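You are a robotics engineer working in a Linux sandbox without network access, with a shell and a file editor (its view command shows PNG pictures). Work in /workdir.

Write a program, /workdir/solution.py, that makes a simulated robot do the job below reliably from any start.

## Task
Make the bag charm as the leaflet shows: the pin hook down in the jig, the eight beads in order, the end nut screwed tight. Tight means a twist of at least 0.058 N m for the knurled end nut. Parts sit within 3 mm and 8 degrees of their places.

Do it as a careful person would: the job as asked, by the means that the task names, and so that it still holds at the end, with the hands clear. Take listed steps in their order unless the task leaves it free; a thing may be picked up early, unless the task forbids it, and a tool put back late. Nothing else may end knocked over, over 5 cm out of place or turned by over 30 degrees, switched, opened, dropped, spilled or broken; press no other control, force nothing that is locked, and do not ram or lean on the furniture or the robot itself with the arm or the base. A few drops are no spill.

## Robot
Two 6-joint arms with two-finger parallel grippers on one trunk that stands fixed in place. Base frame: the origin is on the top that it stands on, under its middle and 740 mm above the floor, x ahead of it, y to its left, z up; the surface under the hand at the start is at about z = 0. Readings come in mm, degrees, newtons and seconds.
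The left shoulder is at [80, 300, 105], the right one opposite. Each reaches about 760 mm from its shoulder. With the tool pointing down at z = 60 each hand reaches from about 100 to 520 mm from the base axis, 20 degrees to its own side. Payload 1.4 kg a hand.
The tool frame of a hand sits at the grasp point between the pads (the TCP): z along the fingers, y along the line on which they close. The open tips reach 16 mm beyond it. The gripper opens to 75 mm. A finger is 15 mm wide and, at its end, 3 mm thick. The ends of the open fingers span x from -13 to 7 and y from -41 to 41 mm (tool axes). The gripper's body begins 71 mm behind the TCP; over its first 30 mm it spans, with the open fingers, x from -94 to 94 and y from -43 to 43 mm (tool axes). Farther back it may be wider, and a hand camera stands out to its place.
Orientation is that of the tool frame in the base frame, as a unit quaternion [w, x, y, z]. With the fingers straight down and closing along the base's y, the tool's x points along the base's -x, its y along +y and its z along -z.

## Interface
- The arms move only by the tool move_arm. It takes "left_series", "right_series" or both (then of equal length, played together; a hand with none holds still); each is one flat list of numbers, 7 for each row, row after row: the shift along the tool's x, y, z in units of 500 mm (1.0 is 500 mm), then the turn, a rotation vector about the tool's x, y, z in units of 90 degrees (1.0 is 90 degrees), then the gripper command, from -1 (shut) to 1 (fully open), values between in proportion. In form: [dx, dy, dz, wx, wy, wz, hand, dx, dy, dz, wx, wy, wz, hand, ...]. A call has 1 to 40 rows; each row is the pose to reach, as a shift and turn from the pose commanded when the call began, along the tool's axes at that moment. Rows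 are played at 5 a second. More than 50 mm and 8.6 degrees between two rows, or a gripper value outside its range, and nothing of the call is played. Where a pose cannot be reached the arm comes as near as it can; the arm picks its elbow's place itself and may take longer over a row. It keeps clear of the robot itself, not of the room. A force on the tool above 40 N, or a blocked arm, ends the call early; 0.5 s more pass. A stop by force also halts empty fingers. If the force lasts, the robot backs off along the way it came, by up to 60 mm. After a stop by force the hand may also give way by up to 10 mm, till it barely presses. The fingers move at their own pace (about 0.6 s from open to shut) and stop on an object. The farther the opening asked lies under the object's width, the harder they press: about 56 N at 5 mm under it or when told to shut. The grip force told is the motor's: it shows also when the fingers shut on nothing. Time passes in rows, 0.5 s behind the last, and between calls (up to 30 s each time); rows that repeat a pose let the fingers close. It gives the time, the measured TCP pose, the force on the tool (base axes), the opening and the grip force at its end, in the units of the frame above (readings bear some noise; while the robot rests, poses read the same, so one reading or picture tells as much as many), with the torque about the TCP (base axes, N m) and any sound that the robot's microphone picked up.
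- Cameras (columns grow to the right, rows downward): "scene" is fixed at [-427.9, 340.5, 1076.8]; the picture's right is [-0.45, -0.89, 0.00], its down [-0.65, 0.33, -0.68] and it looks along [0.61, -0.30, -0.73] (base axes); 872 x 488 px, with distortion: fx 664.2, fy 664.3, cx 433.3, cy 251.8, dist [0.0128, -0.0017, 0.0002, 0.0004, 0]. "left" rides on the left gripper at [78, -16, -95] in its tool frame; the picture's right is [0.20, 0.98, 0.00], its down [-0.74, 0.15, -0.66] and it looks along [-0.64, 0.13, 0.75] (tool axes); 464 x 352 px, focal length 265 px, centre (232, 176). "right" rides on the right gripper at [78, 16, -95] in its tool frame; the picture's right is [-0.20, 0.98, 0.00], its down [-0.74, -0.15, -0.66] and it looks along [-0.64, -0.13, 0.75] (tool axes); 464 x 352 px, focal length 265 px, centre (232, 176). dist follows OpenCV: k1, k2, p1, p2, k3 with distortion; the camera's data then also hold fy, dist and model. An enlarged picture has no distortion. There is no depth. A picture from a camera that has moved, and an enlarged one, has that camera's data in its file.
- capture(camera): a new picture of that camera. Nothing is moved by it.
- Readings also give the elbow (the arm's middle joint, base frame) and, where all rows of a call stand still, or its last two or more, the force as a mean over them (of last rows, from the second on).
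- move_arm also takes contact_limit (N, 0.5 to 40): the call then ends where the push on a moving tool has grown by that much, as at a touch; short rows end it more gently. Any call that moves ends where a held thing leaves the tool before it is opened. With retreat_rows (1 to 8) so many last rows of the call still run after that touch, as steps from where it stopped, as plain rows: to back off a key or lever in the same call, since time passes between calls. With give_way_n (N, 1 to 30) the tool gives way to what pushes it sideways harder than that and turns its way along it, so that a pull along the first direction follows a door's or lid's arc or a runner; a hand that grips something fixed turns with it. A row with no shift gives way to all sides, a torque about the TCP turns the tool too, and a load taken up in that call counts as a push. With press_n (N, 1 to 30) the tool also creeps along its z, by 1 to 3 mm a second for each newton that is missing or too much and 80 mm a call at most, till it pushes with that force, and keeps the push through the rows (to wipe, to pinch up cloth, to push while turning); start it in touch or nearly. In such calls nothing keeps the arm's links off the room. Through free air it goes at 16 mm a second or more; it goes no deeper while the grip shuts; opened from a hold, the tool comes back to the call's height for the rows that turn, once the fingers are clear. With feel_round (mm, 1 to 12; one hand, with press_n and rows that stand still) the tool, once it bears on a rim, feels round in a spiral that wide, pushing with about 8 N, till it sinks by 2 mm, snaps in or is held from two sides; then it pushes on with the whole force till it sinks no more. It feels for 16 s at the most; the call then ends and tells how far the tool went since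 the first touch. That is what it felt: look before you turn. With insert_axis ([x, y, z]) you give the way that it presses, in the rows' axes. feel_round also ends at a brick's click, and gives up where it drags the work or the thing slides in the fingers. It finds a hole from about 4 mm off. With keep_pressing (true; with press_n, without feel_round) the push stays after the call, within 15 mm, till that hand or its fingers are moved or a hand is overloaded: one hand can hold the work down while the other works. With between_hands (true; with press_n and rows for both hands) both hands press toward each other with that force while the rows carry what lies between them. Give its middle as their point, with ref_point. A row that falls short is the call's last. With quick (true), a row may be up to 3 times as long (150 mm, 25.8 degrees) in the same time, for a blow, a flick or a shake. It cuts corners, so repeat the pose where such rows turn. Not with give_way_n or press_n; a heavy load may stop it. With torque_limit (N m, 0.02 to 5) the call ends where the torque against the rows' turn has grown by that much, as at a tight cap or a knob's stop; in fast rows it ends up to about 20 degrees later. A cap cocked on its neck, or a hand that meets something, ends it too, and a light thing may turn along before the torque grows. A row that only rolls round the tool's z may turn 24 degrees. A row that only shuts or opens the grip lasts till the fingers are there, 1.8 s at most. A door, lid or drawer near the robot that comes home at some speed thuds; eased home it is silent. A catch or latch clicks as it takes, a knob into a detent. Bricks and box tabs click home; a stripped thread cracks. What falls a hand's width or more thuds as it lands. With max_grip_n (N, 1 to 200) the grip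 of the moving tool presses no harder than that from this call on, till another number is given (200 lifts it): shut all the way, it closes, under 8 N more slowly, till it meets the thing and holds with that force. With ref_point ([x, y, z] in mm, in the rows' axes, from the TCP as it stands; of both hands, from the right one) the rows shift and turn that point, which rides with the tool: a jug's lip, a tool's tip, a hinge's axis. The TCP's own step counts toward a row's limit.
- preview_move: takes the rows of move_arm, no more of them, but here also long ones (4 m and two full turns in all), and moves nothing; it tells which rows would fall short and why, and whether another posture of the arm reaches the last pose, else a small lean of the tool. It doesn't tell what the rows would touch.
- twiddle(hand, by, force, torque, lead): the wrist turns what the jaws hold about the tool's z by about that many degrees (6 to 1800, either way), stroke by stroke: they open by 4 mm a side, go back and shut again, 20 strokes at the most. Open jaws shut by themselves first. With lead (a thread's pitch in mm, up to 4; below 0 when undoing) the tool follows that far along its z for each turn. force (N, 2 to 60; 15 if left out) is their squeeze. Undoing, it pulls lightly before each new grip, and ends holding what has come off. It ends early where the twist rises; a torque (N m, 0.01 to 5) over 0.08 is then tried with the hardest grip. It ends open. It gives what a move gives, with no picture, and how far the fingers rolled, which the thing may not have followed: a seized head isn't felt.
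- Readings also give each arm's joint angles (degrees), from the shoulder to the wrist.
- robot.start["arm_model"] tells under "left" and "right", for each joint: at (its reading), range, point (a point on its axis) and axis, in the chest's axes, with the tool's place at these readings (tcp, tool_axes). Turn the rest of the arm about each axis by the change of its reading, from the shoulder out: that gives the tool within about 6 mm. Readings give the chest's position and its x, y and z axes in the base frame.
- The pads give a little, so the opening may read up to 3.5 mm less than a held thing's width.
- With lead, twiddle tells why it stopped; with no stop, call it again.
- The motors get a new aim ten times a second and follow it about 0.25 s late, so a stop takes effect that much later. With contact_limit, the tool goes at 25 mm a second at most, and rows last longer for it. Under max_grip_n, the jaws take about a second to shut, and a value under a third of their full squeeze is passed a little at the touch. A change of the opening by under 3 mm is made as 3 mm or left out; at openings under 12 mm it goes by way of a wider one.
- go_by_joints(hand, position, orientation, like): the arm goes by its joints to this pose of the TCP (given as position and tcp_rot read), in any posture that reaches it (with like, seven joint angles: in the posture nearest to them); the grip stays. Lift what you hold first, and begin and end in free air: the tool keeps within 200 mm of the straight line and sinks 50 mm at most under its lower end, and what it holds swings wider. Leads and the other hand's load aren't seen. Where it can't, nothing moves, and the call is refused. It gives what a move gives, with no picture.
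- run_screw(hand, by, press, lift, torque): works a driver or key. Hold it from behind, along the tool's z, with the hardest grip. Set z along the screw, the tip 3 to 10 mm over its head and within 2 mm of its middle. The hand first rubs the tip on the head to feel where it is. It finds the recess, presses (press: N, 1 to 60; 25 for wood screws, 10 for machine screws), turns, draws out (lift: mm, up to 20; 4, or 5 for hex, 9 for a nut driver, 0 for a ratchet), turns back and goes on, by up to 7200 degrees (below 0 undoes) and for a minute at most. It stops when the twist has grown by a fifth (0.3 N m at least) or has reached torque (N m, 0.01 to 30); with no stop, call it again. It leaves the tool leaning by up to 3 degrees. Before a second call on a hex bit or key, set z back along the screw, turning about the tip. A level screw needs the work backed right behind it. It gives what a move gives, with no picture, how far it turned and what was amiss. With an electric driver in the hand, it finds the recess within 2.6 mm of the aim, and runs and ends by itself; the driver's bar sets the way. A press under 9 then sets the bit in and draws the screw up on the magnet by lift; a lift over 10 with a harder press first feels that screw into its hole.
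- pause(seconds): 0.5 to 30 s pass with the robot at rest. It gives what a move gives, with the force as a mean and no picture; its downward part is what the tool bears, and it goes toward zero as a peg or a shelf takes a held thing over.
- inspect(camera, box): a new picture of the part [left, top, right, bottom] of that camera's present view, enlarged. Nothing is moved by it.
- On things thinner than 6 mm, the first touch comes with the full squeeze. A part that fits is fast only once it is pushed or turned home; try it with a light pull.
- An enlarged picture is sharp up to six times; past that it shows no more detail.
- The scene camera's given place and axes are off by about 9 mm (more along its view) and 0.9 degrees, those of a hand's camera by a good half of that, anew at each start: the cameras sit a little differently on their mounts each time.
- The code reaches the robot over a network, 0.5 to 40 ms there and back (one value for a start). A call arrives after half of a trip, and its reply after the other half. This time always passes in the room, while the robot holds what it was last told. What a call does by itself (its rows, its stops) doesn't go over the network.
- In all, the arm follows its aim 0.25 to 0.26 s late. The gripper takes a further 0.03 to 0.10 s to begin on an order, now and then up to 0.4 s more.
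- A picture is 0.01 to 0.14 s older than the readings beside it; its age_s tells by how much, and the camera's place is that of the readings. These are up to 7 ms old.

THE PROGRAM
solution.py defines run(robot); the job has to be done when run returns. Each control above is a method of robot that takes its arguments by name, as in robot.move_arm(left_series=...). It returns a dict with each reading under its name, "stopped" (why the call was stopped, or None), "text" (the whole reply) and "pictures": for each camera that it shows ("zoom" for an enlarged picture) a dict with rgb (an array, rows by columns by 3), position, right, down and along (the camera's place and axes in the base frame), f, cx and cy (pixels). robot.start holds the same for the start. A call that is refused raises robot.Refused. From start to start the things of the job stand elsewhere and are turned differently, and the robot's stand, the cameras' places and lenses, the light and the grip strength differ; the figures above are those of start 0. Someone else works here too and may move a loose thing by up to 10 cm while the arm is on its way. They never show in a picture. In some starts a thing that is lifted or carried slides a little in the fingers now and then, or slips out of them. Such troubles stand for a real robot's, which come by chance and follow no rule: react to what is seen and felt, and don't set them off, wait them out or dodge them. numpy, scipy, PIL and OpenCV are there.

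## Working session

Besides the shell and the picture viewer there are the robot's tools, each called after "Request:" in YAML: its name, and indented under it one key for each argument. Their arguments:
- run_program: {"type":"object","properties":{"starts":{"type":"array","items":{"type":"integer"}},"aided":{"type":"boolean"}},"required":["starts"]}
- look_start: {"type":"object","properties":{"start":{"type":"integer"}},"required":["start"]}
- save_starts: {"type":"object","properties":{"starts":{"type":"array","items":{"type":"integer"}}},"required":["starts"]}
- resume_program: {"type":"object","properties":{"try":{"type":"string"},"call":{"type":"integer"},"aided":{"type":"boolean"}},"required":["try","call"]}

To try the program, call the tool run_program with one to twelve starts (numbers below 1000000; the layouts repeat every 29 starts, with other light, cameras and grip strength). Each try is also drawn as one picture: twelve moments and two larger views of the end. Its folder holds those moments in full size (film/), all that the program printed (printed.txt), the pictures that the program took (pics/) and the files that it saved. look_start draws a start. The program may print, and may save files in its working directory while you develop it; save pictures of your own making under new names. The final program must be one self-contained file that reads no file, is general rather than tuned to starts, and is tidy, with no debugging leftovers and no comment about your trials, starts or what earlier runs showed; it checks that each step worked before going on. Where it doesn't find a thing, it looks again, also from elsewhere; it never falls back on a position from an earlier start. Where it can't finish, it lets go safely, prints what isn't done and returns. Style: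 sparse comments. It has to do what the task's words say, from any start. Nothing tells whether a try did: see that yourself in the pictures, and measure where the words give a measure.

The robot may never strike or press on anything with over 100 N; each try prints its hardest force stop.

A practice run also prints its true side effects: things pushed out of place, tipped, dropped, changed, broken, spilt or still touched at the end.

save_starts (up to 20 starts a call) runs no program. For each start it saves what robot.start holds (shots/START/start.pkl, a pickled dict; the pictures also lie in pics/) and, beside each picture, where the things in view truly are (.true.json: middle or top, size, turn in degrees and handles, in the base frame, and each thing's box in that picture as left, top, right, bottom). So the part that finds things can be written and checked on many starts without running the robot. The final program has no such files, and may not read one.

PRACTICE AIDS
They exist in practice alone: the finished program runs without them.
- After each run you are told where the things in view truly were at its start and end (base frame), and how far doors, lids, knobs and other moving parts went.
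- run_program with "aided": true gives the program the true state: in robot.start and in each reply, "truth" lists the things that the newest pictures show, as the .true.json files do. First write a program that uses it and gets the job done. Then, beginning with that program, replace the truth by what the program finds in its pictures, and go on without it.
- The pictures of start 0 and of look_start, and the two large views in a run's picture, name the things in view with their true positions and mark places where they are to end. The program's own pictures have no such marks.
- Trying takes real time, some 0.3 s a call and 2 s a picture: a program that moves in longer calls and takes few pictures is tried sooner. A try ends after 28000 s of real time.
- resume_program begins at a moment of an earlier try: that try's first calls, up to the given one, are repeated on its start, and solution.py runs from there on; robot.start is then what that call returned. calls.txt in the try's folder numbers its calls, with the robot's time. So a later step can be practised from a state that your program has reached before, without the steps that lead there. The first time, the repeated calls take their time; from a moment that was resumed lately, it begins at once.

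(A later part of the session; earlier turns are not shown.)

```bash
cd /workdir && for r in 013_start2 013_start27 013_start9; do echo $r; grep -h "go .* open" runs/$r/out.txt | sed 's/.*open //' | awk '$1<26' | awk '{printf "%d ", $1*10}' | cut -c1-700; echo; grep -h "confirm(" runs/$r/out.txt | cut -c1-150; done; grep -h "spot_held" runs/013_start27/out.txt | sed 's/.*-> //' | awk '{print $(NF-2),$NF}' | tr '\n' ' ' | cut -c1-1500
```

```text
013_start2
189 189 24 24 24 24 24 24 166 166 166 166 166 166 162 162 162 162 162 162 187 187 186 182 182 182 182 246 246 246 246 246 246 246 246 246 246 246 246 246 246 190 190 190 190 190 190 190 165 165 165 165 165 165 165 165 165 165 163 163 163 163 163 174 174 174 174 174 174 174 174 174 

 178 c179  confirm((,([283.34  51.02  33.53],arr)) pin@[283.3  51.   33.5] z[-0.  0.  1.]) -> ([283.47  50.86  34.02],arr)
 205 c213  confirm((,([283.34  51.02  33.53],arr)) gold@[283.3  51.   41. ] z[-0.  0.  1.]) -> ([283.37  51.29  41.34],arr)
 247 c251  confirm((,([283.34  51.02  41.03],arr)) teal@[283.3  51.   55.5] z[-0.  0.  1.]) -> ([283.72  50.9   56.01],arr)
 296 c294  confirm((,([283.34  51.02  55.53],arr)) white@[283.3  51.   74.5] z[-0.  0.  1.]) -> ([283.44  51.09  74.47],arr)
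 365 c371  confirm((,([283.34  51.02  74.53],arr)) orange@[283.3  51.   95. ] z[-0. -0.  1.]) -> ([282.41  51.8   94.96],arr)
 406 c413  confirm((,([283.34  51.02  95.03],arr)) white@[283.3  51.  115.5] z[0. 0. 1.]) -> ([282.77  50.6  115.23],arr)
 456 c470  confirm((,([283.34  51.02 115.53],arr)) purple@[283.3  51.  133. ] z[ 0. -0. -1.]) -> ([283.25  51.13 133.26],arr)
 497 c503  confirm((,([283.34  51.02 133.03],arr)) teal@[283.3  51.  151.5] z[-0.  0.  1.]) -> ([283.74  50.83 152.  ],arr)
 546 c559  confirm((,([283.34  51.02 151.53],arr)) gold@[283.3  51.  166. ] z[-0.  0.  1.]) -> ([283.52  50.92 166.56],arr)
013_start27
194 194 23 23 23 23 23 23 168 168 168 168 168 168 157 157 157 157 157 157 157 157 183 183 183 183 183 183 183 183 183 183 246 246 246 246 246 194 194 194 194 194 194 194 165 165 165 165 165 165 165 157 157 157 157 157 157 174 174 174 174 174 174 174 

 166 c169  confirm((,([283.47   2.7   33.52],arr)) pin@[283.5   2.7  33.5] z[-0. -0.  1.]) -> ([283.59   2.59  33.93],arr)
 201 c209  confirm((,([283.47   2.7   33.52],arr)) gold@[283.5   2.7  41. ] z[-0. -0.  1.]) -> ([283.61   2.55  41.29],arr)
 239 c250  confirm((,([283.47   2.7   41.02],arr)) teal@[283.5   2.7  55.5] z[-0. -0.  1.]) -> ([283.78   2.98  55.55],arr)
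 297 c304  confirm((,([283.47   2.7   55.52],arr)) white@[283.5   2.7  74.5] z[-0. -0.  1.]) -> ([283.35   2.4   74.81],arr)
 330 c337  confirm((,([283.47   2.7   74.52],arr)) orange@[283.5   2.7  95. ] z[-0. -0.  1.]) -> ([283.83   3.08  95.04],arr)
 360 c370  confirm((,([283.47   2.7   95.02],arr)) white@[283.5   2.7 115.5] z[ 0. -0.  1.]) -> ([283.04   2.1  115.99],arr)
 393 c411  confirm((,([283.47   2.7  115.52],arr)) purple@[283.5   2.7 133. ] z[ 0.  0. -1.]) -> ([283.57   2.75 132.98],arr)
 431 c446  confirm((,([283.47   2.7  133.02],arr)) teal@[283.5   2.7 151.5] z[-0. -0.  1.]) -> ([283.26   2.5  151.59],arr)
 466 c487  confirm((,([283.47   2.7  151.52],arr)) gold@[283.5   2.7 166. ] z[-0. -0.  1.]) -> ([284.06   3.53 165.91],arr)
013_start9
190 190 22 22 22 22 22 22 176 176 176 176 176 176 163 163 163 163 163 163 189 189 189 189 189 246 246 246 246 246 246 190 190 190 190 190 165 165 165 165 165 165 165 165 165 

 181 c173  confirm((,([180.61  -1.35  33.51],arr)) pin@[180.6  -1.4  33.5] z[-0.  0.  1.]) -> ([181.09  -1.04  33.84],arr)
 219 c210  confirm((,([180.61  -1.35  33.51],arr)) gold@[180.6  -1.4  41. ] z[-0.  0.  1.]) -> ([181.28  -1.51  41.65],arr)
 260 c246  confirm((,([180.61  -1.35  41.01],arr)) teal@[180.6  -1.4  55.5] z[-0.  0.  1.]) -> ([179.95  -1.85  55.54],arr)
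 317 c281  confirm((,([180.61  -1.35  55.51],arr)) white@[180.6  -1.4  74.5] z[-0.  0.  1.]) -> ([180.1   -0.86  74.84],arr)
 353 c314  confirm((,([180.61  -1.35  74.51],arr)) orange@[180.6  -1.4  95. ] z[-0.  0.  1.]) -> ([180.92  -1.21  95.33],arr)
 385 c347  confirm((,([180.61  -1.35  95.01],arr)) white@[180.6  -1.4 115.5] z[-0. -0.  1.]) -> ([180.52  -1.26 115.2 ],arr)
 431 c395  confirm((,([180.61  -1.35 115.51],arr)) purple@[180.6  -1.4 133. ] z[ 0. -0. -1.]) -> ([181.19  -2.19 133.14],arr)
s0.53 sh0.45) s0.52 sh0.35) s0.56 sh0.44) s0.47 sh0.35) s0.67 sh0.95) s0.44 sh0.62) s0.64 sh0.95) s0.51 sh0.60) s0.62 sh0.94) s0.46 sh0.47) s0.53 sh0.94) s0.48 sh0.31) s0.63 sh0.79) s0.61 sh0.27) s0.63 sh0.83) s0.69 sh0.29) s0.59 sh0.83) s0.68 sh0.27) s0.66 sh0.85) s0.60 sh0.29) s0.65 sh0.84) s0.62 sh0.27) s0.56 sh0.80) s0.62 sh0.91) s0.52 sh0.59) s0.68 sh0.91) s0.55 sh0.64) s0.61 sh0.90) s0.47 sh0.62) s0.63 sh0.89) s0.54 sh0.52) s0.62 sh0.89) s0.55 sh0.50) s0.60 sh0.89) s0.53 sh0.51) s0.65 sh0.91) s0.50 sh0.51) s0.58 sh0.89) s0.55 sh0.79) s0.73 sh0.56) s0.61 sh0.96) s0.58 sh0.71) s0.50 sh0.98) s0.61 sh0.91) s0.46 sh0.59) s0.52 sh0.91) s0.55 sh0.65) s0.60 sh0.91) s0.48 sh0.57) s0.60 sh0.91) s0.48 sh0.56) s0.53 sh0.91) s0.47 sh0.86) s0.53 sh0.75) s0.48 sh0.85) s0.55 sh0.76) s0.47 sh0.84) s0.48 sh0.75) s0.52 sh0.84) s0.50 sh0.76) s0.47 sh0.83) s0.45 sh0.92) s0.66 sh0.88) s0.57 sh0.58) s0.67 sh0.85) s0.56 sh0.62) s0.67 sh0.85) s0.55 sh0.60) s0.55 sh0.82) s0.63 sh0.90) s0.47 sh0.78) s0.62 sh0.90) s0.46 sh0.78) s0.65 sh0.90) s0.48 sh0.68) s0.61 sh0.90) s0.53 sh0.76) s0.51 sh0.90) s0.40 sh0.82) 
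```

```bash
cd /workdir && grep -n "purple" runs/013_start27/out.txt | cut -c1-220 | head -20; head -3 runs/013_start27/out.txt | cut -c1-200; grep -h jig runs/013_start*/out.txt | cut -c1-80; grep -h "take(\|carry(" runs/013_start27/out.txt | cut -c1-140 | head -24
```

```text
1: 103 c136 jig [283.47   2.7    0.02] 90.32509049767769 rest [412.55 -99.07  -0.01] [('teal', array([494., 162.,  10.])), ('teal', array([424.,  44.,  10.])), ('purple', array([359.,  18.,   9.])), ('orange', array([488
211: 361 c372   hole_contrast(v195 purple@[358.3  17.5   8.5] z[0. 0. 1.] [0. 0. 1.]) -> 1.47
212: 361 c372  examine(purple@[358.6  18.2   8.6] z[0. 0. 1.]) -> True
213: 362 c372  plan(purple@[358.3  17.5   8.5] z[-0. -0. -1.]) -> grasp(left hp[-0.5  0.  11. ] axis[0.57 0.   0.82] open33)
214: 363 c374   refit(purple@[358.3  17.5   8.5] z[-0. -0. -1.] (v196)) -> None
216: 365 c378   refit(purple@[359.1  16.3   8.5] z[ 0. -0. -1.] (v196,v197)) -> None
246: 393 c411  confirm((,([283.47   2.7  115.52],arr)) purple@[283.5   2.7 133. ] z[ 0.  0. -1.]) -> ([283.57   2.75 132.98],arr)
 103 c136 jig [283.47   2.7    0.02] 90.32509049767769 rest [412.55 -99.07  -0.01] [('teal', array([494., 162.,  10.])), ('teal', array([424.,  44.,  10.])), ('purple', array([359.,  18.,   9.])), ('o
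 119 c138  hunt(nut [29] None 3) -> nut@[356.1 -35.6   7.6] z[0. 0. 1.]
 119 c138 checkpoint survey
  99 c131 jig [283.34  51.02   0.03] 89.73757386809625 rest [ 420.4  -162.43   -
 103 c136 jig [283.47   2.7    0.02] 90.32509049767769 rest [412.55 -99.07  -0.0
  95 c120 jig [180.61  -1.35   0.01] 90.04652098403623 rest [ 312.17 -192.53   -
 144 c153  take(grasp(right hp[41.8  0.  34. ] axis[-0.87  0.   -0.5 ] open19)) -> None
 150 c155  carry(grasp(right hp[41.  -0.6 33.8] axis[-0.87  0.01 -0.5 ] open19)) -> (arr,[283.47   2.7   33.52])
 179 c183  take(grasp(left hp[ 1.4  0.  14.8] axis[-0.5   0.   -0.87] open34)) -> None
 183 c185  carry(grasp(left hp[ 1.5  0.9 14.7] axis[-0.5  -0.01 -0.87] open34)) -> (arr,[283.47   2.7   96.02])
 211 c219  take(grasp(left hp[-0.5  0.  11. ] axis[-0.5   0.   -0.87] open33)) -> None
 214 c221  carry(grasp(left hp[-1.  -0.1 10.8] axis[-0.5   0.   -0.87] open33)) -> (arr,[283.47   2.7   98.52])
 253 c261  take(grasp(left hp[-0.5  0.  11. ] axis[-0.5   0.   -0.87] open36)) -> None
 257 c263  carry(grasp(left hp[-0.2 -0.3 11.1] axis[-0.5  -0.   -0.86] open36)) -> (arr,[283.47   2.7   99.52])
 309 c317  take(grasp(left hp[-0.5  0.  11. ] axis[-0.5   0.   -0.87] open41)) -> None
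 312 c319  carry(grasp(left hp[-0.5  0.7 10.9] axis[-0.5  -0.   -0.87] open41)) -> (arr,[283.47   2.7   96.02])
 343 c349  take(grasp(left hp[-0.5  0.  11. ] axis[-0.5   0.   -0.87] open36)) -> None
 345 c351  carry(grasp(left hp[-0.5  0.1 10.6] axis[-0.5   0.   -0.87] open36)) -> (arr,[283.47   2.7  116.52])
 368 c382  take(grasp(left hp[-0.5  0.  11. ] axis[0.57 0.   0.82] open33)) -> None
 371 c384  carry(grasp(left hp[-0.5  0.  11.2] axis[0.57 0.   0.82] open33)) -> (arr,[283.47   2.7  134.02])
 408 c423  take(grasp(left hp[-0.5  0.  11. ] axis[-0.5   0.   -0.87] open33)) -> None
 412 c425  carry(grasp(left hp[-0.3 -0.1 10.8] axis[-0.5  -0.   -0.87] open33)) -> (arr,[283.47   2.7  152.52])
 443 c459  take(grasp(left hp[ 1.4  0.  14.8] axis[-0.5   0.   -0.87] open34)) -> None
 445 c461  carry(grasp(left hp[ 1.  -0.2 13.9] axis[-0.5  -0.   -0.87] open34)) -> (arr,[283.47   2.7  167.02])
```

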